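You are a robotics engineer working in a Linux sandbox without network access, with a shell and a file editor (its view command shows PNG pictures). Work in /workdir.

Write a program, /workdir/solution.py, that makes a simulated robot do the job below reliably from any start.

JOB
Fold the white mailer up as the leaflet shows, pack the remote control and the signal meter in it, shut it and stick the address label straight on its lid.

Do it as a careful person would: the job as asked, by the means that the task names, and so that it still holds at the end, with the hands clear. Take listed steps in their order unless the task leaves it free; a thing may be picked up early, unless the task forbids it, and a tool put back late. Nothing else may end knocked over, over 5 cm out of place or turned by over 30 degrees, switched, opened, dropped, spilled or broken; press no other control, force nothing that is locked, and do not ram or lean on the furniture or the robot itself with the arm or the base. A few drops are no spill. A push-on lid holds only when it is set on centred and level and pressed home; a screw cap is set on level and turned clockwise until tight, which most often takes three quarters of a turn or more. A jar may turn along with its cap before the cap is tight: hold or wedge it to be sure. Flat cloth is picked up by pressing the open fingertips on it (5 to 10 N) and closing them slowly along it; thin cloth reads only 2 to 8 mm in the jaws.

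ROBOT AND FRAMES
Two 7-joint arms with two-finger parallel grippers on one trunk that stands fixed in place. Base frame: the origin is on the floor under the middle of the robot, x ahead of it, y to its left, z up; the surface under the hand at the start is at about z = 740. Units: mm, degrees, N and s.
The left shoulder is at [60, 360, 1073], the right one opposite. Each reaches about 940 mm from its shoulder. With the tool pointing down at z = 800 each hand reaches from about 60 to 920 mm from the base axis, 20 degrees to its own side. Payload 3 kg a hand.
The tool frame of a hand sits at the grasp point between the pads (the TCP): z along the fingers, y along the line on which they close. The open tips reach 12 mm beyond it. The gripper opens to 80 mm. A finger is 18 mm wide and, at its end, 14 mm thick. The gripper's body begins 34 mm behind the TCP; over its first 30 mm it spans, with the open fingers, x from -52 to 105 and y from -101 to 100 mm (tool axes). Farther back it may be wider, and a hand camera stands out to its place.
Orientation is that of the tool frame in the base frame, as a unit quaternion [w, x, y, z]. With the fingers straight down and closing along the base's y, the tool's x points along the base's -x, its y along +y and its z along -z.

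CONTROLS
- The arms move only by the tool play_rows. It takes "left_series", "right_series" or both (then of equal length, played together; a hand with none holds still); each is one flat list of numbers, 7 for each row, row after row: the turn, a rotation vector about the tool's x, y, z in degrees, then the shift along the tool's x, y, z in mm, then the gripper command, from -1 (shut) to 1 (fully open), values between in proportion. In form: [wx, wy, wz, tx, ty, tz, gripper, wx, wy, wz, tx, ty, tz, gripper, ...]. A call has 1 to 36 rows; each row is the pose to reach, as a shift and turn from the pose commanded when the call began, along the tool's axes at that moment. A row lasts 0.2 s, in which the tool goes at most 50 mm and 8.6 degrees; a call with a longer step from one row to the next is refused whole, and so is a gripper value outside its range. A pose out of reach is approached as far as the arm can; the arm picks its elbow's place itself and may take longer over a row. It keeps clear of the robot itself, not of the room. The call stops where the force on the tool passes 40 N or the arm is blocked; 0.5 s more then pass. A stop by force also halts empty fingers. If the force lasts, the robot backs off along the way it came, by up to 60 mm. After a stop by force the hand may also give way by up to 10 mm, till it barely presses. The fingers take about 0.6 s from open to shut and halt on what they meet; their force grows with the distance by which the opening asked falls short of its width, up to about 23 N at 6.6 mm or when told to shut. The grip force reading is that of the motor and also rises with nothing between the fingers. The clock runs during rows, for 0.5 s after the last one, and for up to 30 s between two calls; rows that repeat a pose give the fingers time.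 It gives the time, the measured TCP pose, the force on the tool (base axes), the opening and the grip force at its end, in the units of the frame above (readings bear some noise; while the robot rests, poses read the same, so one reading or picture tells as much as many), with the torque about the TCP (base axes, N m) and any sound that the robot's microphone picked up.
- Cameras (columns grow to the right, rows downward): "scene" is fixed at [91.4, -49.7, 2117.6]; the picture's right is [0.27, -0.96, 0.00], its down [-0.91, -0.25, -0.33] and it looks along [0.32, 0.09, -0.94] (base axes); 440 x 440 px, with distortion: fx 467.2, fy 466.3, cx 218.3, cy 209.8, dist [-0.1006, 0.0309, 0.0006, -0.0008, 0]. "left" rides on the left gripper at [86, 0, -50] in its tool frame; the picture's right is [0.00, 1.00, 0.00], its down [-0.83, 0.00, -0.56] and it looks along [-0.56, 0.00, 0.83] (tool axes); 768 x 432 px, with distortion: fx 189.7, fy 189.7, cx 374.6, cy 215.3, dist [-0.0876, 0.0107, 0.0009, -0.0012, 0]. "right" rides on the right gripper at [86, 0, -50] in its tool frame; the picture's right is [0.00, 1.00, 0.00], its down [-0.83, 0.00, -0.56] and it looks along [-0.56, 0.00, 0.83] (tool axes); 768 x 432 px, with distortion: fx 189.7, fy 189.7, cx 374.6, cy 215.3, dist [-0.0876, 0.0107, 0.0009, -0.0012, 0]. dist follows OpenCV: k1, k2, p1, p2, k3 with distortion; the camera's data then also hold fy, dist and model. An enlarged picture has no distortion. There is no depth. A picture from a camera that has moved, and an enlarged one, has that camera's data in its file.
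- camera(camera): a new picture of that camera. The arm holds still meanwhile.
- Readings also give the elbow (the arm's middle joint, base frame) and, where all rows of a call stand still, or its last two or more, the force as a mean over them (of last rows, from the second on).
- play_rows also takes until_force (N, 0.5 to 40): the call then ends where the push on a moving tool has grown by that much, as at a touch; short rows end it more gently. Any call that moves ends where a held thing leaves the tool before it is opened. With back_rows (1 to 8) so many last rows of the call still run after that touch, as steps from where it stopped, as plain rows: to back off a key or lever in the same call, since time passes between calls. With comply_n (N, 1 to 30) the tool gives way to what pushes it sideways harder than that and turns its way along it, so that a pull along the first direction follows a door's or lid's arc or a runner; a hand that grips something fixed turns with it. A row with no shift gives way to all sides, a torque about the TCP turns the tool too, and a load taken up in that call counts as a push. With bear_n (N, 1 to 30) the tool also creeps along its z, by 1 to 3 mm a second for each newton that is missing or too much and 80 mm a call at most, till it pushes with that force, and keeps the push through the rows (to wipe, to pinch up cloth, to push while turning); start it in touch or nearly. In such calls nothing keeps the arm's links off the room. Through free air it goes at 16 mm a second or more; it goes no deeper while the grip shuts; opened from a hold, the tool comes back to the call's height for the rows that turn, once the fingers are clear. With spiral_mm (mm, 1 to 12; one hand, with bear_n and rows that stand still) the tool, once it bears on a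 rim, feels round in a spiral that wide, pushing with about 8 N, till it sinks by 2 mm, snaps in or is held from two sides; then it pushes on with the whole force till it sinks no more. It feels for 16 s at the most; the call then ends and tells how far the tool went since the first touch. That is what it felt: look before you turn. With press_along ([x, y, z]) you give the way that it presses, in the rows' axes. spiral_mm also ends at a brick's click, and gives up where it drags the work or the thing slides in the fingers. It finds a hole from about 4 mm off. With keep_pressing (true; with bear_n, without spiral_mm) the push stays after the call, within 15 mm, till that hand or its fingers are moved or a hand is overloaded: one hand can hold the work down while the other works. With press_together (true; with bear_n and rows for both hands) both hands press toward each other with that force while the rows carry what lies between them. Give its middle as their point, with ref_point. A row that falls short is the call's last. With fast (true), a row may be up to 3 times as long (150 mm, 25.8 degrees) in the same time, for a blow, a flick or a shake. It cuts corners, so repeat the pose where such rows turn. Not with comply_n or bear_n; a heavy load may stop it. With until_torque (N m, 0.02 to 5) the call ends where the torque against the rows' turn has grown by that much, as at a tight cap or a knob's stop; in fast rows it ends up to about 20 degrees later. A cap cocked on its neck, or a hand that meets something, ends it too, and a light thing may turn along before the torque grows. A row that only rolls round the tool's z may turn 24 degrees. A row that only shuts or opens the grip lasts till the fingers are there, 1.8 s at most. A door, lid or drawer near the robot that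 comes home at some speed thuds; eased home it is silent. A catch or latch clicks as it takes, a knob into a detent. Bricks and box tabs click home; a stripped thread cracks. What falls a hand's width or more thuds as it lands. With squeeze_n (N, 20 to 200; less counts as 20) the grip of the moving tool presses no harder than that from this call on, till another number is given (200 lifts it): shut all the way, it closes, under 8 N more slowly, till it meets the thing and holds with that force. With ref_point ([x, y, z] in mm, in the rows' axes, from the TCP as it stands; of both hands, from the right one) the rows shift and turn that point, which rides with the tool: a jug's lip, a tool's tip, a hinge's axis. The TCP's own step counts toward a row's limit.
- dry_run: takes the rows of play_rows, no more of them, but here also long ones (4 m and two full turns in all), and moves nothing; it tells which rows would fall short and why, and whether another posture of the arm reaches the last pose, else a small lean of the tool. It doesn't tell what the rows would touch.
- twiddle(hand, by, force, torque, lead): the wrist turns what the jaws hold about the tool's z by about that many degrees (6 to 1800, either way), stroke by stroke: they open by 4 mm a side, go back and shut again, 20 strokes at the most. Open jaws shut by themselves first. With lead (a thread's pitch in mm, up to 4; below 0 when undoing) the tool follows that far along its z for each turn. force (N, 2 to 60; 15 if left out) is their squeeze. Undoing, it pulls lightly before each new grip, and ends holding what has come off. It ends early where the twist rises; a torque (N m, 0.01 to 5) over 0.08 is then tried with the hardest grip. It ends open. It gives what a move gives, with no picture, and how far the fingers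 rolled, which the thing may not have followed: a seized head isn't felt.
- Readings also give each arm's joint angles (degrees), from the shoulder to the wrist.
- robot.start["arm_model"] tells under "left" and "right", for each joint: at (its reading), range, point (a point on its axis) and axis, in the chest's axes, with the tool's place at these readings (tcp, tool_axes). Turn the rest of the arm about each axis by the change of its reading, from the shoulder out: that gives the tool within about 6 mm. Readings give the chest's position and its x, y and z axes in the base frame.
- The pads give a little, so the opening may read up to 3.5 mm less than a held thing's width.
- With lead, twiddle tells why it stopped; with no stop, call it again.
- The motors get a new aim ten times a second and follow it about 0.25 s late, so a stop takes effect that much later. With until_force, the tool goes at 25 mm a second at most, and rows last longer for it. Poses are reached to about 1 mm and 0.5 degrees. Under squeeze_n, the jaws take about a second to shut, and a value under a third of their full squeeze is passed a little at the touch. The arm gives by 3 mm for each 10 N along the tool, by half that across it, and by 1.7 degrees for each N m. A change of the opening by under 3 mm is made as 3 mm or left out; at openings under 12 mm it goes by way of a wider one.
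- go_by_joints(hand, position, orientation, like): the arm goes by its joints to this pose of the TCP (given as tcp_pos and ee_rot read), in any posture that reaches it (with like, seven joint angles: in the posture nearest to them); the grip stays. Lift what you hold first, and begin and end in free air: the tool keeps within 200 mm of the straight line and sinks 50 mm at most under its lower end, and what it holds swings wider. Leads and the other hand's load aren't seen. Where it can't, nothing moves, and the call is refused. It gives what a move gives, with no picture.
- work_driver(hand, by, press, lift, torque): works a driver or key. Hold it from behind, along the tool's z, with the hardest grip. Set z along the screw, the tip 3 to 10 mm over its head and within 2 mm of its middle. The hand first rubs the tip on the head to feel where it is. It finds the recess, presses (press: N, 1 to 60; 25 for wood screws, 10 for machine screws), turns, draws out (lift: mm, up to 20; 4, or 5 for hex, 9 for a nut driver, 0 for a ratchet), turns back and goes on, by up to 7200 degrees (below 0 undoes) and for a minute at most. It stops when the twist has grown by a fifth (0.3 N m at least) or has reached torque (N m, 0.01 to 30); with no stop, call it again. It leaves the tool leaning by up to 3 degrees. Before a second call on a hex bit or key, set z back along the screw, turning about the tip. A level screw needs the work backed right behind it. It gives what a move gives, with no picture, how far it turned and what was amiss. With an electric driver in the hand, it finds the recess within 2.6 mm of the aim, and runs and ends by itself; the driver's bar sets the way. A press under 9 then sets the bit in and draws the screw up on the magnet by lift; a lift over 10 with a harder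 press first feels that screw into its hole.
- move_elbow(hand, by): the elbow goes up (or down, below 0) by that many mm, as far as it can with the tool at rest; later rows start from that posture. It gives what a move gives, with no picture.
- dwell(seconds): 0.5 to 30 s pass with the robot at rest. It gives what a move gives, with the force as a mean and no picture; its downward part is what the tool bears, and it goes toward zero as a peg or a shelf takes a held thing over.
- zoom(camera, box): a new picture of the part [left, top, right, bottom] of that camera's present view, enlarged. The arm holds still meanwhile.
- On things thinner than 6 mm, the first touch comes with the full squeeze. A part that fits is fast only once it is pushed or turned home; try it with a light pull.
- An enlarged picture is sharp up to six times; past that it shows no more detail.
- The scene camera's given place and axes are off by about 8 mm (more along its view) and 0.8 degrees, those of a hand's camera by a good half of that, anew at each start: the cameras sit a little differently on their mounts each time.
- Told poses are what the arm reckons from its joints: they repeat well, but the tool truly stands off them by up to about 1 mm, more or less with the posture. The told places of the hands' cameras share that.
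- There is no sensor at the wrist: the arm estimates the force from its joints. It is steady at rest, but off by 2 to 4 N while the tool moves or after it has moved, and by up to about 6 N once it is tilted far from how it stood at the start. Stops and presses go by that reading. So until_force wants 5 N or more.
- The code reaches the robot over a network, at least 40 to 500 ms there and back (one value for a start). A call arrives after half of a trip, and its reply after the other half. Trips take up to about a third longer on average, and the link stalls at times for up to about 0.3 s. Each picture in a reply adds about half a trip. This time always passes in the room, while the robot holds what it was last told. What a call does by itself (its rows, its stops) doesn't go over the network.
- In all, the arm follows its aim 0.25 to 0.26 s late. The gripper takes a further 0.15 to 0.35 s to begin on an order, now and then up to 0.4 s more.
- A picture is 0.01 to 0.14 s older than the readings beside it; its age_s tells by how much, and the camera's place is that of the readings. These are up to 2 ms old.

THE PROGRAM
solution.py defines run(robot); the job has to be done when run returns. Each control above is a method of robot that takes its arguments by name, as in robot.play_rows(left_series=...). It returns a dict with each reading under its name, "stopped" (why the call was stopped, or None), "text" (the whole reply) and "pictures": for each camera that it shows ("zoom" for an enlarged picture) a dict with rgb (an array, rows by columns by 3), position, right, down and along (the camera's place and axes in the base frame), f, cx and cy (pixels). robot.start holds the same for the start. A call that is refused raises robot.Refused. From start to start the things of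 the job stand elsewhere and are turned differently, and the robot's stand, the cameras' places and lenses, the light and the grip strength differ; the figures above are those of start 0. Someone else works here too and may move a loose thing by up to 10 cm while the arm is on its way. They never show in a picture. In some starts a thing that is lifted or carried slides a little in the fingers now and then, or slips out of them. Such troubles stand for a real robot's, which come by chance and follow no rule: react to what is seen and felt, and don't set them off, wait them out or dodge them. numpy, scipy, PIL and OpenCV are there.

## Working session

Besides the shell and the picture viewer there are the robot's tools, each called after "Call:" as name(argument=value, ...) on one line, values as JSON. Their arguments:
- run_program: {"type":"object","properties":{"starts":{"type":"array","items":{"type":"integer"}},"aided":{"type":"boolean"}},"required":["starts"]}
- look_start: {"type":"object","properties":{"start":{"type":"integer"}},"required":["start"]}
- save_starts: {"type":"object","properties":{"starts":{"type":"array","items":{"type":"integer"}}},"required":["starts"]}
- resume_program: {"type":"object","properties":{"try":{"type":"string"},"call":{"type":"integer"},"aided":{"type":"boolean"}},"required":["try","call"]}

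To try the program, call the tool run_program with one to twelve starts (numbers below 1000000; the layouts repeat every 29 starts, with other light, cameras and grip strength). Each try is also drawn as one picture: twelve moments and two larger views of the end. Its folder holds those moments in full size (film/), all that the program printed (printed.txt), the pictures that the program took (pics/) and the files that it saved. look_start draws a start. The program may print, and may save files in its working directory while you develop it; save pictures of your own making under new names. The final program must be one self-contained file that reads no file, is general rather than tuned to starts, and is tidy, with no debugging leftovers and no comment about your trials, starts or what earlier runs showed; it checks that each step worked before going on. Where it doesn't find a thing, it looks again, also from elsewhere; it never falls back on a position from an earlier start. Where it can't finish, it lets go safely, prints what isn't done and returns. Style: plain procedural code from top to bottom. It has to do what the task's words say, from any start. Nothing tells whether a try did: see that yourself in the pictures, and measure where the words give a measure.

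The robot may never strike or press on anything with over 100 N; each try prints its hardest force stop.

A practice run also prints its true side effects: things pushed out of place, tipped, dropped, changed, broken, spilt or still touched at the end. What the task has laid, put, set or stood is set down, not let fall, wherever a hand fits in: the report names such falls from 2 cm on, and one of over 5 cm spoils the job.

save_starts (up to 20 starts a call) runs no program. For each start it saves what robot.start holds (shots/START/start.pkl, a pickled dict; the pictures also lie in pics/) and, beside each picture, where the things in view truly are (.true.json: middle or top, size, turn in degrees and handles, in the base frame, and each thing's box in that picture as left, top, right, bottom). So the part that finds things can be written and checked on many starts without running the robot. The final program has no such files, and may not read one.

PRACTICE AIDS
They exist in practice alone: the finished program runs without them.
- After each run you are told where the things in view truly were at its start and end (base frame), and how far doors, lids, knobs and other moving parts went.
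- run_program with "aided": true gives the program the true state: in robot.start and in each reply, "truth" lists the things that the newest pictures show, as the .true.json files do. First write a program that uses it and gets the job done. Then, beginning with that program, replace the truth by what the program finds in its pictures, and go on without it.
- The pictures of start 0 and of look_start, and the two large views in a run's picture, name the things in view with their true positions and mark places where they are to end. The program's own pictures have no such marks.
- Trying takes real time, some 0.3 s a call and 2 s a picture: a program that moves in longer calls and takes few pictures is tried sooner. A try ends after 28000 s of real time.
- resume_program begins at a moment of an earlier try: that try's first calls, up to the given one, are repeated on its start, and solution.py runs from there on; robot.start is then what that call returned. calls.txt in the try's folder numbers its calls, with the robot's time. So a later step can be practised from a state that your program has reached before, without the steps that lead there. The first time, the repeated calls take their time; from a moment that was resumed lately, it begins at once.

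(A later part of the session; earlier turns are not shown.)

Call:
run_program(starts=[209,217,228,229,233,240,245,254])

```text
start 209: the program ran to its end; ended at 1190 s after 596 calls; force stops 1, the hardest at 40 N; side effects: none; picture: runs/144_start209/film.png
truly, at the start (base frame, mm): white mailer middle [563.0, 106.0, 741.0], turned 57.0 degrees; remote control middle [353.0, 369.0, 748.0], turned 37.0 degrees; white mailer inside top [560.0, 108.0, 743.0], turned 57.0 degrees; signal meter middle [561.0, 432.0, 748.0], turned -84.0 degrees; address label middle [608.0, -239.0, 815.0], turned -93.0 degrees; white mailer right lid wing middle [486.0, 282.0, 741.0], turned to 0.0 degrees (shut 90.0, open 0.0); white mailer left inner wall middle [460.0, -54.0, 741.0], turned to 0.0 degrees (shut 90.0, open 0.0); white mailer lid middle [428.0, 193.0, 741.0], turned to -0.0 degrees (shut 90.0, open 0.0); white mailer tuck flap middle [365.0, 234.0, 741.0], turned to -0.0 degrees (shut 90.0, open 0.0); white mailer left wall top middle [477.0, -27.0, 741.0], turned to 0.0 degrees (shut 90.0, open 0.0); white mailer right back ear middle [559.0, 246.0, 741.0], turned to 0.0 degrees (shut 90.0, open 0.0); white mailer left outer wall middle [495.0, 0.0, 741.0], turned to 0.0 degrees (shut 90.0, open 0.0); white mailer left back ear middle [434.0, 53.0, 741.0], turned to 0.0 degrees (shut 90.0, open 0.0); white mailer back wall middle [495.0, 150.0, 741.0], turned to -0.0 degrees (shut 90.0, open 0.0); white mailer left front ear middle [568.0, -34.0, 741.0], turned to -0.0 degrees (shut 90.0, open 0.0); white mailer left lid wing middle [371.0, 104.0, 741.0], turned to 0.0 degrees (shut 90.0, open 0.0)
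truly, at the end (base frame, mm): signal meter middle [440.0, 23.0, 767.0], turned -2.0 degrees; address label middle [463.0, 18.0, 800.0], turned 0.0 degrees; white mailer lid middle [441.0, 19.0, 798.0], turned to 91.5 degrees (shut 90.0, open 0.0); white mailer back wall middle [441.0, 70.0, 771.0], turned to 91.1 degrees (shut 90.0, open 0.0); white mailer right wall top middle [534.0, 18.0, 800.0], turned to 90.7 degrees (shut 90.0, open 0.0); white mailer front wall middle [441.0, -33.0, 771.0], turned to 89.3 degrees (shut 90.0, open 0.0); white mailer tuck flap middle [441.0, -30.0, 770.0], turned to 88.1 degrees (shut 90.0, open 0.0); white mailer right lid wing middle [526.0, 19.0, 777.0], turned to 89.3 degrees (shut 90.0, open 0.0); white mailer right inner wall middle [530.0, 18.0, 772.0], turned to 88.6 degrees (shut 90.0, open 0.0); white mailer left wall top middle [348.0, 19.0, 800.0], turned to 93.9 degrees (shut 90.0, open 0.0); white mailer right outer wall middle [537.0, 18.0, 771.0], turned to 89.5 degrees (shut 90.0, open 0.0); white mailer left front ear middle [348.0, -10.0, 770.0], turned to 89.4 degrees (shut 90.0, open 0.0); white mailer left lid wing middle [356.0, 20.0, 777.0], turned to 89.5 degrees (shut 90.0, open 0.0); white mailer left inner wall middle [352.0, 19.0, 771.0], turned to 85.4 degrees (shut 90.0, open 0.0); white mailer left outer wall middle [345.0, 19.0, 771.0], turned to 89.6 degrees (shut 90.0, open 0.0); label feeder middle [649.0, -242.0, 777.0], turned -93.0 degrees
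truly, parts that move: white mailer right lid wing turns from 90 (shut) to 0 (open) degrees: 0 at the start, 0 to 151.3 on the way, 89.3 at the end; white mailer left inner wall turns from 90 (shut) to 0 (open) degrees: 0 at the start, 0 to 109.4 on the way, 85.4 at the end; white mailer lid turns from 90 (shut) to 0 (open) degrees: -0 at the start, -140 to 91.5 on the way, 91.5 at the end; white mailer tuck flap turns from 90 (shut) to 0 (open) degrees: -0 at the start, -0 to 115.2 on the way, 88.1 at the end; white mailer left wall top turns from 90 (shut) to 0 (open) degrees: 0 at the start, -0.4 to 98.2 on the way, 93.9 at the end; white mailer right back ear turns from 90 (shut) to 0 (open) degrees: 0 at the start, -36.9 to 147.6 on the way, 89.5 at the end; white mailer left outer wall turns from 90 (shut) to 0 (open) degrees: 0 at the start, -0.8 to 90.5 on the way, 89.6 at the end; white mailer left back ear turns from 90 (shut) to 0 (open) degrees: 0 at the start, -36.9 to 147.8 on the way, 89.5 at the end
['achieve:1920', 'raise_front_wall:1265', 'pry_up:1236'] 141.3
left [459.7, 46.2, 757.1] [-4.1, 38.1, 33.4, 139.6, -9.4, -2.1, -57.0] [312.0, 333.0, 1279.0]
right [331.0, 0.0, 799.8] [4.1, 26.3, 40.7, 153.9, -2.7, -8.2, -49.5] [252.0, -292.1, 1329.2]
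box [430.  24. -88.]
Trouble: a flap slipped off the finger
['achieve:1920', '<lambda>:1954', 'pack:1605', 'jaws:193', 'go:176', 'move:168'] 919.2
left [436.6, 77.2, 782.8] [22.3, 22.7, 10.7, 142.3, -27.2, 13.4, -31.5] [236.0, 270.9, 1333.2]
right [510.4, -339.9, 999.2] [8.2, -3.0, -5.8, 130.9, 0.3, 67.1, 2.3] [126.0, -359.0, 1393.0]
box [437.  77. -90.]
Trouble: a move was stopped: stopped in row 1 (left hand): the force on the tool passed its limit at 40 N (the readings are from after the stop); the commanded pose is now the measured one
The mailer is folded, packed, shut and labelled.

start 217: the program ran to its end; ended at 1201 s after 596 calls; force stops 0; side effects: none; picture: runs/144_start217/film.png
truly, at the start (base frame, mm): white mailer middle [366.0, -58.0, 741.0], turned -112.0 degrees; remote control middle [393.0, 247.0, 748.0], turned 159.0 degrees; white mailer inside top [370.0, -60.0, 743.0], turned -112.0 degrees; signal meter middle [559.0, 126.0, 748.0], turned -14.0 degrees; address label middle [445.0, -445.0, 815.0], turned -112.0 degrees; white mailer left inner wall middle [436.0, 119.0, 741.0], turned to -0.0 degrees (shut 90.0, open 0.0); white mailer right lid wing middle [476.0, -216.0, 741.0], turned to 0.0 degrees (shut 90.0, open 0.0); white mailer left wall top middle [425.0, 89.0, 741.0], turned to -0.0 degrees (shut 90.0, open 0.0); white mailer left back ear middle [482.0, 19.0, 741.0], turned to 0.0 degrees (shut 90.0, open 0.0); white mailer tuck flap middle [586.0, -146.0, 741.0], turned to -0.0 degrees (shut 90.0, open 0.0); white mailer lid middle [515.0, -118.0, 741.0], turned to -0.0 degrees (shut 90.0, open 0.0); white mailer left lid wing middle [554.0, -19.0, 741.0], turned to 0.0 degrees (shut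 90.0, open 0.0); white mailer right back ear middle [398.0, -195.0, 741.0], turned to 0.0 degrees (shut 90.0, open 0.0); white mailer left outer wall middle [412.0, 58.0, 741.0], turned to -0.0 degrees (shut 90.0, open 0.0); label feeder middle [483.0, -460.0, 777.0], turned -112.0 degrees; white mailer back wall middle [441.0, -88.0, 741.0], turned to -0.0 degrees (shut 90.0, open 0.0)
truly, at the end (base frame, mm): signal meter middle [438.0, 4.0, 767.0], turned -1.0 degrees; address label middle [467.0, 1.0, 800.0], turned 0.0 degrees; white mailer lid middle [446.0, 2.0, 798.0], turned to 91.5 degrees (shut 90.0, open 0.0); white mailer back wall middle [446.0, 52.0, 771.0], turned to 91.1 degrees (shut 90.0, open 0.0); white mailer right wall top middle [538.0, 1.0, 800.0], turned to 92.9 degrees (shut 90.0, open 0.0); white mailer front wall middle [446.0, -51.0, 771.0], turned to 89.3 degrees (shut 90.0, open 0.0); white mailer tuck flap middle [446.0, -48.0, 770.0], turned to 88.1 degrees (shut 90.0, open 0.0); white mailer right lid wing middle [530.0, 2.0, 777.0], turned to 89.8 degrees (shut 90.0, open 0.0); white mailer right inner wall middle [535.0, 1.0, 771.0], turned to 86.4 degrees (shut 90.0, open 0.0); white mailer left wall top middle [353.0, 1.0, 800.0], turned to 93.7 degrees (shut 90.0, open 0.0); white mailer right outer wall middle [542.0, 1.0, 771.0], turned to 89.5 degrees (shut 90.0, open 0.0); white mailer left front ear middle [353.0, -28.0, 770.0], turned to 89.4 degrees (shut 90.0, open 0.0); white mailer left lid wing middle [361.0, 3.0, 777.0], turned to 90.0 degrees (shut 90.0, open 0.0); white mailer left inner wall middle [357.0, 1.0, 771.0], turned to 85.6 degrees (shut 90.0, open 0.0); white mailer left outer wall middle [350.0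, 1.0, 771.0], turned to 89.5 degrees (shut 90.0, open 0.0); leaflet middle [780.0, -83.0, 873.0], turned -88.0 degrees
truly, parts that move: white mailer left inner wall turns from 90 (shut) to 0 (open) degrees: -0 at the start, -0 to 110.9 on the way, 85.6 at the end; white mailer right lid wing turns from 90 (shut) to 0 (open) degrees: 0 at the start, 0 to 152.9 on the way, 89.8 at the end; white mailer left wall top turns from 90 (shut) to 0 (open) degrees: -0 at the start, -0.4 to 98.7 on the way, 93.7 at the end; white mailer left back ear turns from 90 (shut) to 0 (open) degrees: 0 at the start, -46.5 to 147.9 on the way, 89.5 at the end; white mailer tuck flap turns from 90 (shut) to 0 (open) degrees: -0 at the start, -0 to 113.5 on the way, 88.1 at the end; white mailer lid turns from 90 (shut) to 0 (open) degrees: -0 at the start, -140 to 91.5 on the way, 91.5 at the end; white mailer left lid wing turns from 90 (shut) to 0 (open) degrees: 0 at the start, 0 to 152.4 on the way, 90 at the end; white mailer right back ear turns from 90 (shut) to 0 (open) degrees: 0 at the start, -46.5 to 147.7 on the way, 89.5 at the end
The mailer is folded, packed, shut and labelled.

start 228: the program ran to its end; ended at 1123 s after 582 calls; force stops 0; side effects: none; picture: runs/144_start228/film.png
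truly, at the start (base frame, mm): white mailer middle [383.0, 166.0, 741.0], turned -126.0 degrees; remote control middle [384.0, 361.0, 748.0], turned -180.0 degrees; white mailer inside top [386.0, 164.0, 743.0], turned -126.0 degrees; signal meter middle [460.0, 480.0, 748.0], turned -10.0 degrees; address label middle [614.0, -254.0, 815.0], turned -119.0 degrees; leaflet middle [797.0, 72.0, 873.0], turned -86.0 degrees; white mailer left inner wall middle [494.0, 321.0, 741.0], turned to -0.0 degrees (shut 90.0, open 0.0); white mailer tuck flap middle [575.0, 28.0, 741.0], turned to -0.0 degrees (shut 90.0, open 0.0); white mailer left wall top middle [476.0, 295.0, 741.0], turned to -0.0 degrees (shut 90.0, open 0.0); white mailer lid middle [513.0, 73.0, 741.0], turned to -0.0 degrees (shut 90.0, open 0.0); white mailer left front ear middle [386.0, 306.0, 741.0], turned to -0.0 degrees (shut 90.0, open 0.0); white mailer left lid wing middle [575.0, 158.0, 741.0], turned to 0.0 degrees (shut 90.0, open 0.0); white mailer left outer wall middle [456.0, 268.0, 741.0], turned to -0.0 degrees (shut 90.0, open 0.0); white mailer right lid wing middle [451.0, -13.0, 741.0], turned to 0.0 degrees (shut 90.0, open 0.0); white mailer back wall middle [449.0, 119.0, 741.0], turned to -0.0 degrees (shut 90.0, open 0.0); white mailer left back ear middle [515.0, 213.0, 741.0], turned to 0.0 degrees (shut 90.0, open 0.0)
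truly, at the end (base frame, mm): white mailer middle [447.0, 22.0, 741.0], turned 1.0 degrees; signal meter middle [445.0, 24.0, 767.0], turned 0.0 degrees; address label middle [469.0, 22.0, 800.0], turned 1.0 degrees; white mailer lid middle [447.0, 23.0, 798.0], turned to 91.5 degrees (shut 90.0, open 0.0); white mailer back wall middle [446.0, 73.0, 771.0], turned to 91.1 degrees (shut 90.0, open 0.0); white mailer right wall top middle [539.0, 23.0, 800.0], turned to 92.1 degrees (shut 90.0, open 0.0); white mailer front wall middle [447.0, -30.0, 771.0], turned to 89.3 degrees (shut 90.0, open 0.0); white mailer tuck flap middle [447.0, -27.0, 770.0], turned to 88.1 degrees (shut 90.0, open 0.0); white mailer right back ear middle [539.0, 52.0, 769.0], turned to 89.5 degrees (shut 90.0, open 0.0); white mailer right lid wing middle [531.0, 24.0, 777.0], turned to 90.2 degrees (shut 90.0, open 0.0); white mailer right inner wall middle [536.0, 23.0, 772.0], turned to 87.2 degrees (shut 90.0, open 0.0); white mailer right outer wall middle [543.0, 23.0, 771.0], turned to 89.5 degrees (shut 90.0, open 0.0); white mailer left wall top middle [354.0, 21.0, 800.0], turned to 93.9 degrees (shut 90.0, open 0.0); white mailer left front ear middle [354.0, -8.0, 770.0], turned to 89.4 degrees (shut 90.0, open 0.0); white mailer left lid wing middle [362.0, 23.0, 777.0], turned to 89.2 degrees (shut 90.0, open 0.0); white mailer left inner wall middle [358.0, 21.0, 771.0], turned to 85.4 degrees (shut 90.0, open 0.0)
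truly, parts that move: white mailer left inner wall turns from 90 (shut) to 0 (open) degrees: -0 at the start, -0 to 110.4 on the way, 85.4 at the end; white mailer tuck flap turns from 90 (shut) to 0 (open) degrees: -0 at the start, -0 to 113.7 on the way, 88.1 at the end; white mailer left wall top turns from 90 (shut) to 0 (open) degrees: -0 at the start, -0.4 to 98.2 on the way, 93.9 at the end; white mailer lid turns from 90 (shut) to 0 (open) degrees: -0 at the start, -140 to 91.5 on the way, 91.5 at the end; white mailer left front ear turns from 90 (shut) to 0 (open) degrees: -0 at the start, -36 to 143.8 on the way, 89.4 at the end; white mailer left lid wing turns from 90 (shut) to 0 (open) degrees: 0 at the start, 0 to 151 on the way, 89.2 at the end; white mailer left outer wall turns from 90 (shut) to 0 (open) degrees: -0 at the start, -0.4 to 90.4 on the way, 89.6 at the end; white mailer right lid wing turns from 90 (shut) to 0 (open) degrees: 0 at the start, 0 to 152.7 on the way, 90.2 at the end
['achieve:1920', '<lambda>:1946', 'roll_side:1409', 'seat_tab:1424'] 710.8
left [441.1, 155.4, 775.5] [36.2, 20.2, -5.8, 148.2, 11.0, 11.5, 20.6] [215.0, 257.0, 1341.0]
right [390.3, -3.6, 789.0] [1.0, 30.9, 34.1, 143.4, -35.3, 1.8, -25.8] [280.2, -310.1, 1308.9]
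box [442.  64. -89.]
Trouble: the side wall did not roll over the ears
The mailer is folded, packed, shut and labelled.

start 229: the program ran to its end; ended at 1173 s after 596 calls; force stops 0; side effects: none; picture: runs/144_start229/film.png
truly, at the start (base frame, mm): white mailer middle [448.0, 74.0, 741.0], turned 135.0 degrees; remote control middle [331.0, 466.0, 748.0], turned -35.0 degrees; white mailer inside top [445.0, 71.0, 743.0], turned 135.0 degrees; signal meter middle [471.0, 259.0, 748.0], turned -35.0 degrees; address label middle [602.0, -282.0, 815.0], turned -87.0 degrees; white mailer left back ear middle [473.0, -63.0, 741.0], turned to 0.0 degrees (shut 90.0, open 0.0); white mailer left outer wall middle [536.0, -15.0, 741.0], turned to -0.0 degrees (shut 90.0, open 0.0); white mailer left wall top middle [560.0, -38.0, 741.0], turned to -0.0 degrees (shut 90.0, open 0.0); white mailer left lid wing middle [409.0, -114.0, 741.0], turned to 0.0 degrees (shut 90.0, open 0.0); white mailer left inner wall middle [582.0, -61.0, 741.0], turned to -0.0 degrees (shut 90.0, open 0.0); white mailer back wall middle [390.0, 17.0, 741.0], turned to -0.0 degrees (shut 90.0, open 0.0); white mailer lid middle [334.0, -39.0, 741.0], turned to -0.0 degrees (shut 90.0, open 0.0); white mailer left front ear middle [585.0, 49.0, 741.0], turned to -0.0 degrees (shut 90.0, open 0.0); white mailer front wall middle [505.0, 131.0, 741.0], turned to 0.0 degrees (shut 90.0, open 0.0); white mailer tuck flap middle [281.0, -92.0, 741.0], turned to -0.0 degrees (shut 90.0, open 0.0); label feeder middle [643.0, -280.0, 777.0], turned -87.0 degrees
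truly, at the end (base frame, mm): white mailer middle [433.0, 21.0, 741.0], turned -1.0 degrees; signal meter middle [431.0, 27.0, 767.0], turned -1.0 degrees; address label middle [456.0, 22.0, 800.0], turned -1.0 degrees; white mailer lid middle [433.0, 22.0, 798.0], turned to 91.5 degrees (shut 90.0, open 0.0); white mailer back wall middle [435.0, 72.0, 771.0], turned to 91.1 degrees (shut 90.0, open 0.0); white mailer front wall middle [432.0, -31.0, 771.0], turned to 89.3 degrees (shut 90.0, open 0.0); white mailer right wall top middle [526.0, 19.0, 800.0], turned to 93.7 degrees (shut 90.0, open 0.0); white mailer tuck flap middle [432.0, -28.0, 770.0], turned to 88.1 degrees (shut 90.0, open 0.0); white mailer right front ear middle [525.0, -10.0, 770.0], turned to 89.4 degrees (shut 90.0, open 0.0); white mailer right lid wing middle [518.0, 21.0, 777.0], turned to 89.2 degrees (shut 90.0, open 0.0); white mailer right inner wall middle [522.0, 19.0, 771.0], turned to 85.6 degrees (shut 90.0, open 0.0); white mailer left wall top middle [341.0, 24.0, 800.0], turned to 93.3 degrees (shut 90.0, open 0.0); white mailer right outer wall middle [529.0, 19.0, 771.0], turned to 89.5 degrees (shut 90.0, open 0.0); white mailer left lid wing middle [349.0, 25.0, 777.0], turned to 89.7 degrees (shut 90.0, open 0.0); white mailer left front ear middle [340.0, -6.0, 770.0], turned to 89.4 degrees (shut 90.0, open 0.0); white mailer left inner wall middle [345.0, 23.0, 771.0], turned to 86.0 degrees (shut 90.0, open 0.0)
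truly, parts that move: white mailer left back ear turns from 90 (shut) to 0 (open) degrees: 0 at the start, -48.2 to 147.9 on the way, 89.5 at the end; white mailer left outer wall turns from 90 (shut) to 0 (open) degrees: -0 at the start, -0 to 90.4 on the way, 89.5 at the end; white mailer left wall top turns from 90 (shut) to 0 (open) degrees: -0 at the start, -0.4 to 98.2 on the way, 93.3 at the end; white mailer left lid wing turns from 90 (shut) to 0 (open) degrees: 0 at the start, 0 to 152.6 on the way, 89.7 at the end; white mailer left inner wall turns from 90 (shut) to 0 (open) degrees: -0 at the start, -0 to 110.7 on the way, 86 at the end; white mailer back wall turns from 90 (shut) to 0 (open) degrees: -0 at the start, -0 to 152.6 on the way, 91.1 at the end; white mailer lid turns from 90 (shut) to 0 (open) degrees: -0 at the start, -140 to 91.5 on the way, 91.5 at the end; white mailer left front ear turns from 90 (shut) to 0 (open) degrees: -0 at the start, -33.1 to 143.9 on the way, 89.4 at the end
The mailer is folded, packed, shut and labelled.

start 233: the program ran to its end; ended at 1203 s after 555 calls; force stops 0; side effects: none; picture: runs/144_start233/film.png
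truly, at the start (base frame, mm): white mailer middle [376.0, -50.0, 741.0], turned -88.0 degrees; remote control middle [443.0, 286.0, 748.0], turned -112.0 degrees; white mailer inside top [380.0, -50.0, 743.0], turned -88.0 degrees; signal meter middle [667.0, 296.0, 748.0], turned -174.0 degrees; address label middle [560.0, -399.0, 815.0], turned -82.0 degrees; label feeder middle [601.0, -393.0, 777.0], turned -82.0 degrees; white mailer right lid wing middle [540.0, -151.0, 741.0], turned to 0.0 degrees (shut 90.0, open 0.0); white mailer right back ear middle [459.0, -162.0, 741.0], turned to 0.0 degrees (shut 90.0, open 0.0); white mailer right inner wall middle [381.0, -240.0, 741.0], turned to -0.0 degrees (shut 90.0, open 0.0); white mailer right wall top middle [380.0, -208.0, 741.0], turned to -0.0 degrees (shut 90.0, open 0.0); white mailer right outer wall middle [380.0, -175.0, 741.0], turned to -0.0 degrees (shut 90.0, open 0.0); white mailer lid middle [537.0, -45.0, 741.0], turned to -0.0 degrees (shut 90.0, open 0.0); white mailer tuck flap middle [612.0, -43.0, 741.0], turned to -0.0 degrees (shut 90.0, open 0.0); white mailer back wall middle [457.0, -48.0, 741.0], turned to -0.0 degrees (shut 90.0, open 0.0); leaflet middle [790.0, -65.0, 873.0], turned -85.0 degrees; white mailer right front ear middle [300.0, -167.0, 741.0], turned to -0.0 degrees (shut 90.0, open 0.0)
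truly, at the end (base frame, mm): signal meter middle [445.0, 9.0, 767.0], turned -1.0 degrees; address label middle [469.0, 5.0, 800.0], turned 0.0 degrees; white mailer lid middle [446.0, 6.0, 798.0], turned to 91.5 degrees (shut 90.0, open 0.0); white mailer back wall middle [447.0, 56.0, 771.0], turned to 91.1 degrees (shut 90.0, open 0.0); white mailer right wall top middle [539.0, 5.0, 800.0], turned to 92.4 degrees (shut 90.0, open 0.0); white mailer front wall middle [446.0, -46.0, 771.0], turned to 89.3 degrees (shut 90.0, open 0.0); white mailer tuck flap middle [446.0, -43.0, 770.0], turned to 88.1 degrees (shut 90.0, open 0.0); white mailer right lid wing middle [531.0, 6.0, 777.0], turned to 89.8 degrees (shut 90.0, open 0.0); white mailer right inner wall middle [535.0, 5.0, 772.0], turned to 86.9 degrees (shut 90.0, open 0.0); white mailer left wall top middle [354.0, 6.0, 800.0], turned to 93.8 degrees (shut 90.0, open 0.0); white mailer right outer wall middle [542.0, 5.0, 771.0], turned to 89.5 degrees (shut 90.0, open 0.0); white mailer left front ear middle [354.0, -23.0, 770.0], turned to 89.4 degrees (shut 90.0, open 0.0); white mailer left lid wing middle [362.0, 7.0, 777.0], turned to 89.5 degrees (shut 90.0, open 0.0); white mailer left inner wall middle [358.0, 6.0, 771.0], turned to 85.5 degrees (shut 90.0, open 0.0); white mailer left outer wall middle [350.0, 6.0, 771.0], turned to 89.6 degrees (shut 90.0, open 0.0); leaflet middle [790.0, -65.0, 873.0], turned -85.0 degrees
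truly, parts that move: white mailer right lid wing turns from 90 (shut) to 0 (open) degrees: 0 at the start, 0 to 152.5 on the way, 89.8 at the end; white mailer right back ear turns from 90 (shut) to 0 (open) degrees: 0 at the start, -42.7 to 148.1 on the way, 89.5 at the end; white mailer right inner wall turns from 90 (shut) to 0 (open) degrees: -0 at the start, -0 to 112.4 on the way, 86.9 at the end; white mailer right wall top turns from 90 (shut) to 0 (open) degrees: -0 at the start, -0.4 to 92.8 on the way, 92.4 at the end; white mailer right outer wall turns from 90 (shut) to 0 (open) degrees: -0 at the start, -0.1 to 90.5 on the way, 89.5 at the end; white mailer lid turns from 90 (shut) to 0 (open) degrees: -0 at the start, -140 to 91.5 on the way, 91.5 at the end; white mailer tuck flap turns from 90 (shut) to 0 (open) degrees: -0 at the start, -0 to 115.3 on the way, 88.1 at the end; white mailer back wall turns from 90 (shut) to 0 (open) degrees: -0 at the start, -0 to 150.4 on the way, 91.1 at the end
The mailer is folded, packed, shut and labelled.

start 240: the program ran to its end; ended at 322 s after 197 calls; force stops 0; side effects: none; picture: runs/144_start240/film.png
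truly, at the start (base frame, mm): white mailer middle [366.0, -142.0, 741.0], turned -89.0 degrees; remote control middle [603.0, 197.0, 748.0], turned 171.0 degrees; white mailer inside top [370.0, -142.0, 743.0], turned -89.0 degrees; signal meter middle [340.0, 211.0, 748.0], turned -119.0 degrees; address label middle [622.0, -359.0, 815.0], turned -86.0 degrees; label feeder middle [663.0, -356.0, 777.0], turned -86.0 degrees; white mailer right lid wing middle [528.0, -245.0, 741.0], turned to 0.0 degrees (shut 90.0, open 0.0); white mailer right back ear middle [447.0, -255.0, 741.0], turned to 0.0 degrees (shut 90.0, open 0.0); white mailer right inner wall middle [369.0, -332.0, 741.0], turned to -0.0 degrees (shut 90.0, open 0.0); white mailer right wall top middle [369.0, -300.0, 741.0], turned to -0.0 degrees (shut 90.0, open 0.0); white mailer right outer wall middle [368.0, -267.0, 741.0], turned to -0.0 degrees (shut 90.0, open 0.0); leaflet middle [824.0, -17.0, 873.0], turned -90.0 degrees; white mailer lid middle [526.0, -139.0, 741.0], turned to -0.0 degrees (shut 90.0, open 0.0); white mailer back wall middle [447.0, -140.0, 741.0], turned to -0.0 degrees (shut 90.0, open 0.0); white mailer right front ear middle [288.0, -258.0, 741.0], turned to -0.0 degrees (shut 90.0, open 0.0); white mailer tuck flap middle [602.0, -137.0, 741.0], turned to -0.0 degrees (shut 90.0, open 0.0)
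truly, at the end (base frame, mm): white mailer middle [439.0, -3.0, 742.0], turned -90.0 degrees; remote control middle [603.0, 197.0, 748.0], turned 171.0 degrees; white mailer inside top [443.0, -3.0, 743.0], turned -90.0 degrees; signal meter middle [340.0, 211.0, 748.0], turned -119.0 degrees; address label middle [622.0, -359.0, 815.0], turned -86.0 degrees; white mailer right lid wing middle [599.0, -110.0, 742.0], turned to 0.1 degrees (shut 90.0, open 0.0); white mailer left lid wing middle [600.0, 102.0, 742.0], turned to 0.0 degrees (shut 90.0, open 0.0); white mailer right back ear middle [517.0, -119.0, 742.0], turned to 0.0 degrees (shut 90.0, open 0.0); white mailer left back ear middle [519.0, 111.0, 742.0], turned to 0.0 degrees (shut 90.0, open 0.0); white mailer left outer wall middle [439.0, 122.0, 742.0], turned to -0.0 degrees (shut 90.0, open 0.0); white mailer left wall top middle [439.0, 155.0, 742.0], turned to 0.0 degrees (shut 90.0, open 0.0); white mailer right outer wall middle [438.0, -129.0, 742.0], turned to -0.0 degrees (shut 90.0, open 0.0); white mailer lid middle [599.0, -4.0, 742.0], turned to 0.0 degrees (shut 90.0, open 0.0); white mailer right wall top middle [438.0, -162.0, 742.0], turned to 0.0 degrees (shut 90.0, open 0.0); white mailer back wall middle [520.0, -4.0, 742.0], turned to -0.0 degrees (shut 90.0, open 0.0); white mailer left inner wall middle [440.0, 187.0, 742.0], turned to 0.0 degrees (shut 90.0, open 0.0)
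truly, parts that move: white mailer right lid wing turns from 90 (shut) to 0 (open) degrees: 0 at the start, 0 to 0.1 on the way, 0.1 at the end; white mailer right back ear turns from 90 (shut) to 0 (open) degrees: 0 at the start, 0 to 0.1 on the way, 0 at the end; white mailer right inner wall turns from 90 (shut) to 0 (open) degrees: -0 at the start, -0 to -0 on the way, -0 at the end; white mailer right wall top turns from 90 (shut) to 0 (open) degrees: -0 at the start, -0 to -0 on the way, 0 at the end; white mailer right outer wall turns from 90 (shut) to 0 (open) degrees: -0 at the start, -0 to -0 on the way, -0 at the end; white mailer lid turns from 90 (shut) to 0 (open) degrees: -0 at the start, -0 to -0 on the way, 0 at the end; white mailer back wall turns from 90 (shut) to 0 (open) degrees: -0 at the start, -0 to -0 on the way, -0 at the end; white mailer right front ear turns from 90 (shut) to 0 (open) degrees: -0 at the start, -33.2 to -0 on the way, -14.6 at the end
510.1, -339.9, 999.6] [7.2, -3.2, -4.8, 131.1, 0.3, 66.9, 2.2] [125.0, -359.0, 1393.0]
box [439.  -2. -90.]
Trouble: the meter lies too near the mailer
['make_ready:1180', 'park:1571', 'pick_up:1526', 'hover:1501'] 237.5
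left [339.7, 210.1, 951.6] [46.0, -32.3, -20.9, 168.0, -16.3, 43.7, -79.6] [9.2, 455.0, 1381.0]
right [510.0, -340.0, 999.5] [6.3, -3.2, -3.9, 131.1, 0.3, 66.9, 2.1] [125.0, -359.0, 1393.0]
box [439.  -3. -90.]
Trouble: the meter lies too near the mailer
['make_ready:1180', 'park:1571', 'pick_up:1526', 'hover:1501'] 253.4
left [339.5, 210.1, 951.9] [45.7, -32.3, -20.7, 167.9, -15.8, 43.8, -79.4] [8.1, 454.9, 1381.1]
right [510.2, -340.2, 999.2] [9.7, -3.2, -7.3, 131.1, 0.2, 66.9, 2.3] [125.0, -360.1, 1393.0]
box [439.  -3. -90.]
Trouble: the meter lies too near the mailer
['make_ready:1180', 'park:1571', 'pick_up:1526', 'hover:1501'] 269.2
left [339.6, 209.9, 952.2] [46.0, -32.4, -21.0, 168.0, -16.4, 43.7, -79.0] [9.1, 455.9, 1380.9]
right [510.9, -339.9, 999.7] [8.4, -3.0, -6.1, 130.9, 0.5, 67.1, 2.1] [126.0, -358.9, 1393.0]
box [439.  -3. -90.]
Trouble: the meter lies too near the mailer
['make_ready:1180', 'park:1571', 'pick_up:1526', 'hover:1501'] 283.7
left [339.8, 209.8, 952.0] [46.1, -32.4, -21.2, 168.0, -16.3, 43.6, -79.4] [9.0, 456.0, 1381.0]
right [510.1, -339.7, 999.5] [7.4, -3.1, -5.0, 130.9, 0.4, 67.1, 2.2] [125.8, -359.1, 1393.0]
box [439.  -3. -90.]
Trouble: the meter lies too near the mailer
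['make_ready:1180', 'park:1571', 'pick_up:1526', 'hover:1501'] 299.7
left [339.3, 209.9, 952.3] [46.1, -32.4, -21.1, 167.9, -16.3, 44.1, -79.4] [9.1, 456.0, 1381.0]
right [510.2, -339.5, 999.0] [6.5, -3.0, -4.1, 131.0, 0.4, 67.1, 2.2] [126.0, -358.1, 1393.2]
box [439.  -2. -90.]
Trouble: the meter lies too near the mailer
['make_ready:1180', 'park:1571', 'pick_up:1526', 'hover:1501'] 315.5
left [339.6, 209.6, 951.7] [46.1, -32.3, -21.1, 168.0, -16.2, 43.6, -78.9] [8.9, 455.7, 1381.0]
right [510.0, -339.9, 998.9] [9.0, -3.1, -6.6, 131.0, 0.3, 67.0, 2.3] [126.1, -358.9, 1392.9]
box [439.  -2. -90.]
Trouble: the meter lies too near the mailer
['run:1983', 'fold_box:1938', 'achieve:1918', 'make_ready:1189'] 322.1
left [572.6, 132.9, 999.1] [21.0, 14.2, 1.2, 108.6, 5.6, 71.3, 19.7] [206.0, 302.0, 1358.9]
right [573.0, -137.1, 999.5] [18.9, 14.0, 3.1, 108.9, 5.1, 71.2, 19.7] [205.9, -305.1, 1360.2]
box [439.  -2. -90.]
Trouble: the mailer could not be brought to a free place
Not done: folding the mailer, packing it, shutting it, labelling it

start 245: the program ran to its end; ended at 1414 s after 692 calls; force stops 0; side effects: none; picture: runs/144_start245/film.png
truly, at the start (base frame, mm): white mailer middle [557.0, 58.0, 741.0], turned 117.0 degrees; remote control middle [345.0, 275.0, 748.0], turned -38.0 degrees; white mailer inside top [553.0, 56.0, 743.0], turned 117.0 degrees; signal meter middle [477.0, 367.0, 748.0], turned 39.0 degrees; address label middle [378.0, -199.0, 815.0], turned -104.0 degrees; white mailer left back ear middle [538.0, -81.0, 741.0], turned to 0.0 degrees (shut 90.0, open 0.0); white mailer left outer wall middle [613.0, -54.0, 741.0], turned to -0.0 degrees (shut 90.0, open 0.0); white mailer left wall top middle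 [628.0, -84.0, 741.0], turned to -0.0 degrees (shut 90.0, open 0.0); white mailer left inner wall middle [643.0, -112.0, 741.0], turned to -0.0 degrees (shut 90.0, open 0.0); white mailer left lid wing middle [461.0, -109.0, 741.0], turned to 0.0 degrees (shut 90.0, open 0.0); label feeder middle [418.0, -210.0, 777.0], turned -104.0 degrees; white mailer back wall middle [484.0, 21.0, 741.0], turned to -0.0 degrees (shut 90.0, open 0.0); white mailer left front ear middle [680.0, -9.0, 741.0], turned to -0.0 degrees (shut 90.0, open 0.0); white mailer right inner wall middle [471.0, 227.0, 741.0], turned to -0.0 degrees (shut 90.0, open 0.0); white mailer lid middle [413.0, -15.0, 741.0], turned to -0.0 degrees (shut 90.0, open 0.0); white mailer right wall top middle [485.0, 199.0, 741.0], turned to -0.0 degrees (shut 90.0, open 0.0)
truly, at the end (base frame, mm): white mailer inside top [455.0, 248.0, 743.0], turned 180.0 degrees; signal meter middle [457.0, 248.0, 767.0], turned 2.0 degrees; address label middle [434.0, 253.0, 800.0], turned 180.0 degrees; white mailer lid middle [455.0, 252.0, 798.0], turned to 91.5 degrees (shut 90.0, open 0.0); white mailer back wall middle [455.0, 202.0, 771.0], turned to 91.1 degrees (shut 90.0, open 0.0); white mailer left wall top middle [548.0, 252.0, 800.0], turned to 94.4 degrees (shut 90.0, open 0.0); white mailer front wall middle [455.0, 304.0, 771.0], turned to 89.3 degrees (shut 90.0, open 0.0); white mailer tuck flap middle [455.0, 301.0, 770.0], turned to 88.1 degrees (shut 90.0, open 0.0); white mailer left lid wing middle [540.0, 251.0, 777.0], turned to 89.0 degrees (shut 90.0, open 0.0); white mailer left inner wall middle [544.0, 252.0, 771.0], turned to 84.9 degrees (shut 90.0, open 0.0); white mailer left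 outer wall middle [551.0, 252.0, 771.0], turned to 89.6 degrees (shut 90.0, open 0.0); white mailer right wall top middle [362.0, 253.0, 800.0], turned to 90.9 degrees (shut 90.0, open 0.0); white mailer right lid wing middle [370.0, 251.0, 777.0], turned to 90.1 degrees (shut 90.0, open 0.0); white mailer right inner wall middle [366.0, 253.0, 772.0], turned to 88.4 degrees (shut 90.0, open 0.0); white mailer right outer wall middle [359.0, 253.0, 771.0], turned to 89.5 degrees (shut 90.0, open 0.0); leaflet middle [838.0, 68.0, 873.0], turned -91.0 degrees
truly, parts that move: white mailer left back ear turns from 90 (shut) to 0 (open) degrees: 0 at the start, -40.7 to 147.8 on the way, 89.5 at the end; white mailer left outer wall turns from 90 (shut) to 0 (open) degrees: -0 at the start, -0.3 to 90.4 on the way, 89.6 at the end; white mailer left wall top turns from 90 (shut) to 0 (open) degrees: -0 at the start, -0.4 to 98.3 on the way, 94.4 at the end; white mailer left inner wall turns from 90 (shut) to 0 (open) degrees: -0 at the start, -0 to 108.7 on the way, 84.9 at the end; white mailer left lid wing turns from 90 (shut) to 0 (open) degrees: 0 at the start, 0 to 150.3 on the way, 89 at the end; white mailer back wall turns from 90 (shut) to 0 (open) degrees: -0 at the start, -0 to 149.9 on the way, 91.1 at the end; white mailer left front ear turns from 90 (shut) to 0 (open) degrees: -0 at the start, -30.9 to 144.5 on the way, 89.4 at the end; white mailer right inner wall turns from 90 (shut) to 0 (open) degrees: -0 at the start, -0.1 to 120.3 on the way, 88.4 at the end
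['make_ready:1180', 'park:1571', 'put_aside:1561', 'carry:1519'] 95.2
left [475.2, 364.9, 879.4] [3.2, -0.8, -3.9, 153.7, -0.2, 26.9, -141.1] [138.0, 361.0, 1390.1]
right [510.0, -340.0, 999.3] [10.4, -3.2, -8.1, 131.1, 0.3, 67.0, 2.3] [125.1, -360.0, 1393.0]
box [556.  58. 117.]
Trouble: the meter slipped out of the fingers
['achieve:1920', '<lambda>:1954', 'pack:1591', 'pick_up:1533', 'carry:1519'] 1082.2
left [587.9, 455.7, 792.3] [-10.9, 27.1, 0.5, 128.8, -0.5, 24.2, -149.6] [274.1, 400.1, 1317.0]
right [510.2, -340.2, 999.3] [6.1, -3.2, -3.8, 131.2, 0.4, 66.8, 2.1] [124.9, -358.0, 1393.1]
box [562. 135. -90.]
Trouble: the meter slipped out of the fingers
The mailer is folded, packed, shut and labelled.

start 254: the program ran to its end; ended at 1082 s after 559 calls; force stops 0; side effects: none; picture: runs/144_start254/film.png
truly, at the start (base frame, mm): white mailer middle [451.0, -65.0, 741.0], turned -82.0 degrees; remote control middle [557.0, 352.0, 748.0], turned -95.0 degrees; white mailer inside top [455.0, -64.0, 743.0], turned -82.0 degrees; signal meter middle [555.0, 186.0, 748.0], turned -90.0 degrees; address label middle [482.0, -362.0, 815.0], turned -114.0 degrees; label feeder middle [519.0, -379.0, 777.0], turned -114.0 degrees; white mailer left lid wing middle [596.0, 62.0, 741.0], turned to 0.0 degrees (shut 90.0, open 0.0); white mailer left back ear middle [515.0, 60.0, 741.0], turned to 0.0 degrees (shut 90.0, open 0.0); white mailer right lid wing middle [625.0, -148.0, 741.0], turned to 0.0 degrees (shut 90.0, open 0.0); white mailer right back ear middle [545.0, -168.0, 741.0], turned to 0.0 degrees (shut 90.0, open 0.0); white mailer left inner wall middle [426.0, 124.0, 741.0], turned to -0.0 degrees (shut 90.0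, open 0.0); white mailer right inner wall middle [477.0, -253.0, 741.0], turned to 0.0 degrees (shut 90.0, open 0.0); white mailer left wall top middle [430.0, 92.0, 741.0], turned to -0.0 degrees (shut 90.0, open 0.0); white mailer right wall top middle [472.0, -222.0, 741.0], turned to 0.0 degrees (shut 90.0, open 0.0); white mailer left outer wall middle [435.0, 60.0, 741.0], turned to -0.0 degrees (shut 90.0, open 0.0); white mailer right outer wall middle [468.0, -189.0, 741.0], turned to -0.0 degrees (shut 90.0, open 0.0)
truly, at the end (base frame, mm): signal meter middle [448.0, 19.0, 767.0], turned -1.0 degrees; address label middle [472.0, 12.0, 800.0], turned -1.0 degrees; white mailer lid middle [450.0, 13.0, 798.0], turned to 91.5 degrees (shut 90.0, open 0.0); white mailer back wall middle [450.0, 64.0, 771.0], turned to 91.1 degrees (shut 90.0, open 0.0); white mailer right wall top middle [542.0, 12.0, 800.0], turned to 91.8 degrees (shut 90.0, open 0.0); white mailer front wall middle [449.0, -39.0, 771.0], turned to 89.3 degrees (shut 90.0, open 0.0); white mailer tuck flap middle [449.0, -36.0, 770.0], turned to 88.0 degrees (shut 90.0, open 0.0); white mailer right lid wing middle [534.0, 13.0, 777.0], turned to 89.7 degrees (shut 90.0, open 0.0); white mailer right inner wall middle [539.0, 12.0, 772.0], turned to 87.5 degrees (shut 90.0, open 0.0); white mailer left wall top middle [357.0, 14.0, 800.0], turned to 93.7 degrees (shut 90.0, open 0.0); white mailer right outer wall middle [546.0, 12.0, 771.0], turned to 89.5 degrees (shut 90.0, open 0.0); white mailer left lid wing middle [365.0, 15.0, 777.0], turned to 90.1 degrees (shut 90.0, open 0.0); white mailer left front ear middle [357.0, -16.0, 770.0], turned to 89.4 degrees (shut 90.0, open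 0.0); white mailer left inner wall middle [361.0, 14.0, 771.0], turned to 85.6 degrees (shut 90.0, open 0.0); white mailer left outer wall middle [354.0, 14.0, 771.0], turned to 89.5 degrees (shut 90.0, open 0.0); label feeder middle [519.0, -379.0, 777.0], turned -114.0 degrees
truly, parts that move: white mailer left lid wing turns from 90 (shut) to 0 (open) degrees: 0 at the start, 0 to 152.6 on the way, 90.1 at the end; white mailer left back ear turns from 90 (shut) to 0 (open) degrees: 0 at the start, -42.6 to 147.3 on the way, 89.5 at the end; white mailer right lid wing turns from 90 (shut) to 0 (open) degrees: 0 at the start, 0 to 152.7 on the way, 89.7 at the end; white mailer right back ear turns from 90 (shut) to 0 (open) degrees: 0 at the start, -42.6 to 148.2 on the way, 89.5 at the end; white mailer left inner wall turns from 90 (shut) to 0 (open) degrees: -0 at the start, -0 to 110.2 on the way, 85.6 at the end; white mailer right inner wall turns from 90 (shut) to 0 (open) degrees: 0 at the start, 0 to 112.5 on the way, 87.5 at the end; white mailer left wall top turns from 90 (shut) to 0 (open) degrees: -0 at the start, -0.4 to 98.3 on the way, 93.7 at the end; white mailer right wall top turns from 90 (shut) to 0 (open) degrees: 0 at the start, -0.4 to 92 on the way, 91.8 at the end
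The mailer is folded, packed, shut and labelled.
```

```bash
cd /workdir && sed -n 1,190p src/f_pack.py
```

```text
# ---------------------------------------------------------------- the remote control and the meter

CRAMPED = 330  # an arm takes an item that lies nearer to its shoulder than this with a leaning hand
LEAN = 30


def item_grip(where, grip, z, opening=0):
    """Fingers astride an item. A grip is the camera's azimuth, a tilt and its azimuth, all in the item's frame.

    A leaning hand comes and goes on a slope, away from the shoulder.
    """
    ahead = 0.6 * max(0, z - 40) if grip[1] == LEAN else 0
    return at(0, 0, z + grip[1] / 12, tool(*grip, where), opening, where=np.add(where, (ahead, 0, 0)))


def hindrance(name, grip, things=("box", "label", "leaflet")):
    """How deep a hand that takes an item would be in some other things."""
    return intrusion(heights(things), item_grip(place(name), grip, 6, SIZES[name][1] + 24))


def upright_grip(hand, name):
    """The grip with the camera at that end of an item where it has more room, on the hand's own side if may be."""
    sides = (0, 180) if SIDE[hand] * unit(world[name, "yaw"])[1] < 0 else (180, 0)
    return min([(camera, 0, 0) for camera in sides], key=lambda grip: hindrance(name, grip))


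def leaning_grip(hand, name):
    """The grip with the wrist leaning out over that end of an item which is farther from the shoulder."""
    near_end = min((0, 180), key=lambda end: span(hand, laid(50 * unit(end), place(name))))
    return near_end, LEAN, near_end


def search_for(name):
    """Look over the whole table for a thing that is not where it was."""
    rise()
    for x in (420, 560):
        bring_hands({hand: watching(hand, x, 30 - SIDE[hand] * 280, 400) for hand in HANDS})
        if find([wide_view(hand) for hand in HANDS], name):
            return
    raise Trouble(f"the {name} was not found")


def sight_item(name):
    """Bring the nearer hand over an item and see where that lies. Gives the hand."""
    idle, hand = HANDS if world[name, "y"] < world["box", "y"] else HANDS[::-1]
    bring_hands({hand: item_grip(place(name), upright_grip(hand, name), 200, 80), idle: aside(idle)})
    if relocate(hand, name) == np.inf:
        search_for(name)
    return hand


def hover(hand, name):
    """Bring open fingers close over an item, till it is seen to lie right under them. Gives the grip."""
    for _ in range(4):
        where = place(name)
        grip = leaning_grip(hand, name) if span(hand, where) < CRAMPED else upright_grip(hand, name)
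        if hindrance(name, grip, ("box",)):
            raise Trouble(f"the {name} lies too near the mailer")
        if grip[1] or arm[hand][1][2, 2] > -0.95 or wrist_roll(hand, item_grip(where, grip, 75)) > 60:
            rise()
            travel(hand, item_grip(where, grip, 200, 80))
        go(hand, item_grip(where, grip, 75, 80), mm=25)
        moved = relocate(hand, name)
        if moved < 12:
            world[name, "yaw"] = where[2] + wrap(world[name, "yaw"] - where[2], 180)
            return grip
        if moved == np.inf:
            search_for(name)
    raise Trouble(f"the {name} does not lie still")


def carry(hand, name, *way):
    go(hand, *way, mm=20, degrees=6)
    if abs(width(hand) - SIZES[name][1]) > 6:
        arm["holding"] = None
        raise Trouble(f"the {name} slipped out of the fingers")
    if np.linalg.norm(measured(hand)[0] - off_shoulder(hand, *way[-1][:2])) > 20:
        raise Trouble(f"the arm could not carry the {name} on")


def pick_up(hand, name):
    """Take an item from the table by its long sides. Gives the grip."""
    breadth, grip = SIZES[name][1], hover(hand, name)
    go(hand, item_grip(place(name), grip, 32, breadth + 22), mm=12)
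    if not go(hand, item_grip(place(name), grip, 6, breadth + 22), mm=5, until_force=9):
        raise Trouble(f"a finger came down on something by the {name}")
    if abs(jaws(hand, 0, 6) - breadth) > 4:
        raise Trouble(f"the {name} was not between the fingers")
    arm["holding"] = (hand, place(name), grip)
    carry(hand, name, item_grip(place(name), grip, 40))
    return grip


def set_down(hand, where, grip):
    go(hand, item_grip(where, grip, 40), mm=20, degrees=6)
    go(hand, item_grip(where, grip, 5), mm=3, until_force=7)
    arm["holding"] = None
    jaws(hand, width(hand) + 16)
    go(hand, shifted(hand, (0, 0, 60)), mm=20)


def put_aside(hand, name, grip, taken=False):
    """Lay the item in a hand down on the nearest free part of the table from which it is easy to take."""
    start, things = place(name), ["box", "label", "leaflet", *(other for other in loose_items() if other != name)]
    top, outline = heights(things), rim(footprint(name), 10)[0][:, :2]
    busy = taken | (top > 0) | ~on_table(15) | (abs(GRID[..., 1]) < 310)
    room = cv2.distanceTransform(np.uint8(~busy), cv2.DIST_L2, 5) * CELL
    options = []
    for middle in GRID[::4, ::4][room[::4, ::4] > 30]:
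        cost = np.linalg.norm(middle - start[:2]) + 3 * max(0, CRAMPED + 70 - span(hand, middle))
        for swing in (0,) if grip[1] else (0, 45, -45, 90, -90):
            where = np.array([*middle, start[2] + swing])
            options.append((cost + abs(swing) / 2 + 12 * max(0, 40 - under(room, laid(outline, where)).min()), *where))
    for _, *where in sorted(options):
        pose = item_grip(where, grip, 6, 80)
        wrist_follows = grip[1] or (-195 < natural_joints(hand, *pose[:2])[6] < 105 and wrist_roll(hand, pose) < 130)
        if CRAMPED + 15 < span(hand, where) < 785 - 6 * grip[1] and wrist_follows and not intrusion(top, pose):
            carry(hand, name, item_grip(start, grip, 130), item_grip(where, grip, 130))
            set_down(hand, where, grip)
            set_place(name, where)
            return
    raise Trouble(f"there is no free place for the {name}")


def park(name, taken):
    """Move an item out of the room that is taken."""
    hand = sight_item(name)
    put_aside(hand, name, pick_up(hand, name), taken)


def draw_away(name):
    """Drag the box from an item that lies too near it for a hand."""
    start = place("box")
    places = start + [(x, y, 0) for x in range(-100, 101, 20) for y in range(-160, 161, 20)]
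    spots = spread_over(filled([(rectangle(-96, 96, -55, 180), 0)]), places)
    gaps = np.linalg.norm(spots - place(name)[:2], axis=-1).min(axis=1)
    cost = np.linalg.norm(places - start, axis=1) + 5 * np.maximum(0, 120 - gaps) + crowding("packing", places, 12)
    drag(between(start, places[np.argmin(cost)]))
    look({})


def pack(name):
    """Lower an item lengthwise into the box with an upright hand, till it or the palm is just short of touching."""
    hand = sight_item(name)
    if hindrance(name, upright_grip(hand, name), ("box",)):
        draw_away(name)
        hand = sight_item(name)
    while (grip := pick_up(hand, name))[1]:
        put_aside(hand, name, grip)
    where, z = place("box"), 30.7 if world["packed"] else 19.2
    beside = (*laid((SIDE[hand] * 190, 0), where), where[2])
    upright, rolled = (mirrored(hand, 0), 0, 0), (mirrored(hand, 0), 4, 90)
    carry(hand, name, item_grip(place(name), grip, 135))
    if wrist_roll(hand, item_grip(beside, upright, 135)) > 120:
        travel(hand, item_grip(beside, upright, 150))
    carry(hand, name, item_grip(beside, upright, 120))
    carry(hand, name, item_grip(where, rolled, 120), item_grip(where, rolled, 80))
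    go(hand, item_grip(where, rolled, z), mm=3.5, until_force=8)
    if tip(hand)[2] > z + 14:
        raise Trouble(f"the {name} caught on the rim")
    arm["holding"] = None
    jaws(hand, SIZES[name][1] + 7)
    go(hand, shifted(hand, (0, 0, 110)), mm=15)


def lies_inside(name):
    """Whether the remote's black or the meter's yellow shows over the floor of the box."""
    red, green, blue = np.hstack([tones_over(hand, (-64, 64), (-30, 40), 19) for hand in HANDS])
    return np.mean(red < 0.5 if name == "remote" else green > 1.1 * blue) > 0.03


# ---------------------------------------------------------------- the lid

def on_lid(swing, radius, tuck=0, further=0, above=1.5):
    """(v, z) by the outside of the lid, or further on by the tuck flap. The swing is 0 laid back and 180 shut."""
    return (52.5, 60.5) + radius * unit(swing) + further * unit(swing + tuck) + above * unit(swing + tuck - 90)


def fence(azimuth, distance, z=36):
    """Open fingers that lean in on the front or the back wall."""
    return at(*(distance + 3) * unit(azimuth), z, leaning(azimuth, 45), 80, (-6, 0, 9))


def swing_lid(front, back):
    """Take the lid far over from behind, so that it stays about upright, while the other hand steadies the box."""
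    pusher, holder = leaning(90, 55), leaning(270, 28)

    def behind(swing, gap=0):
```

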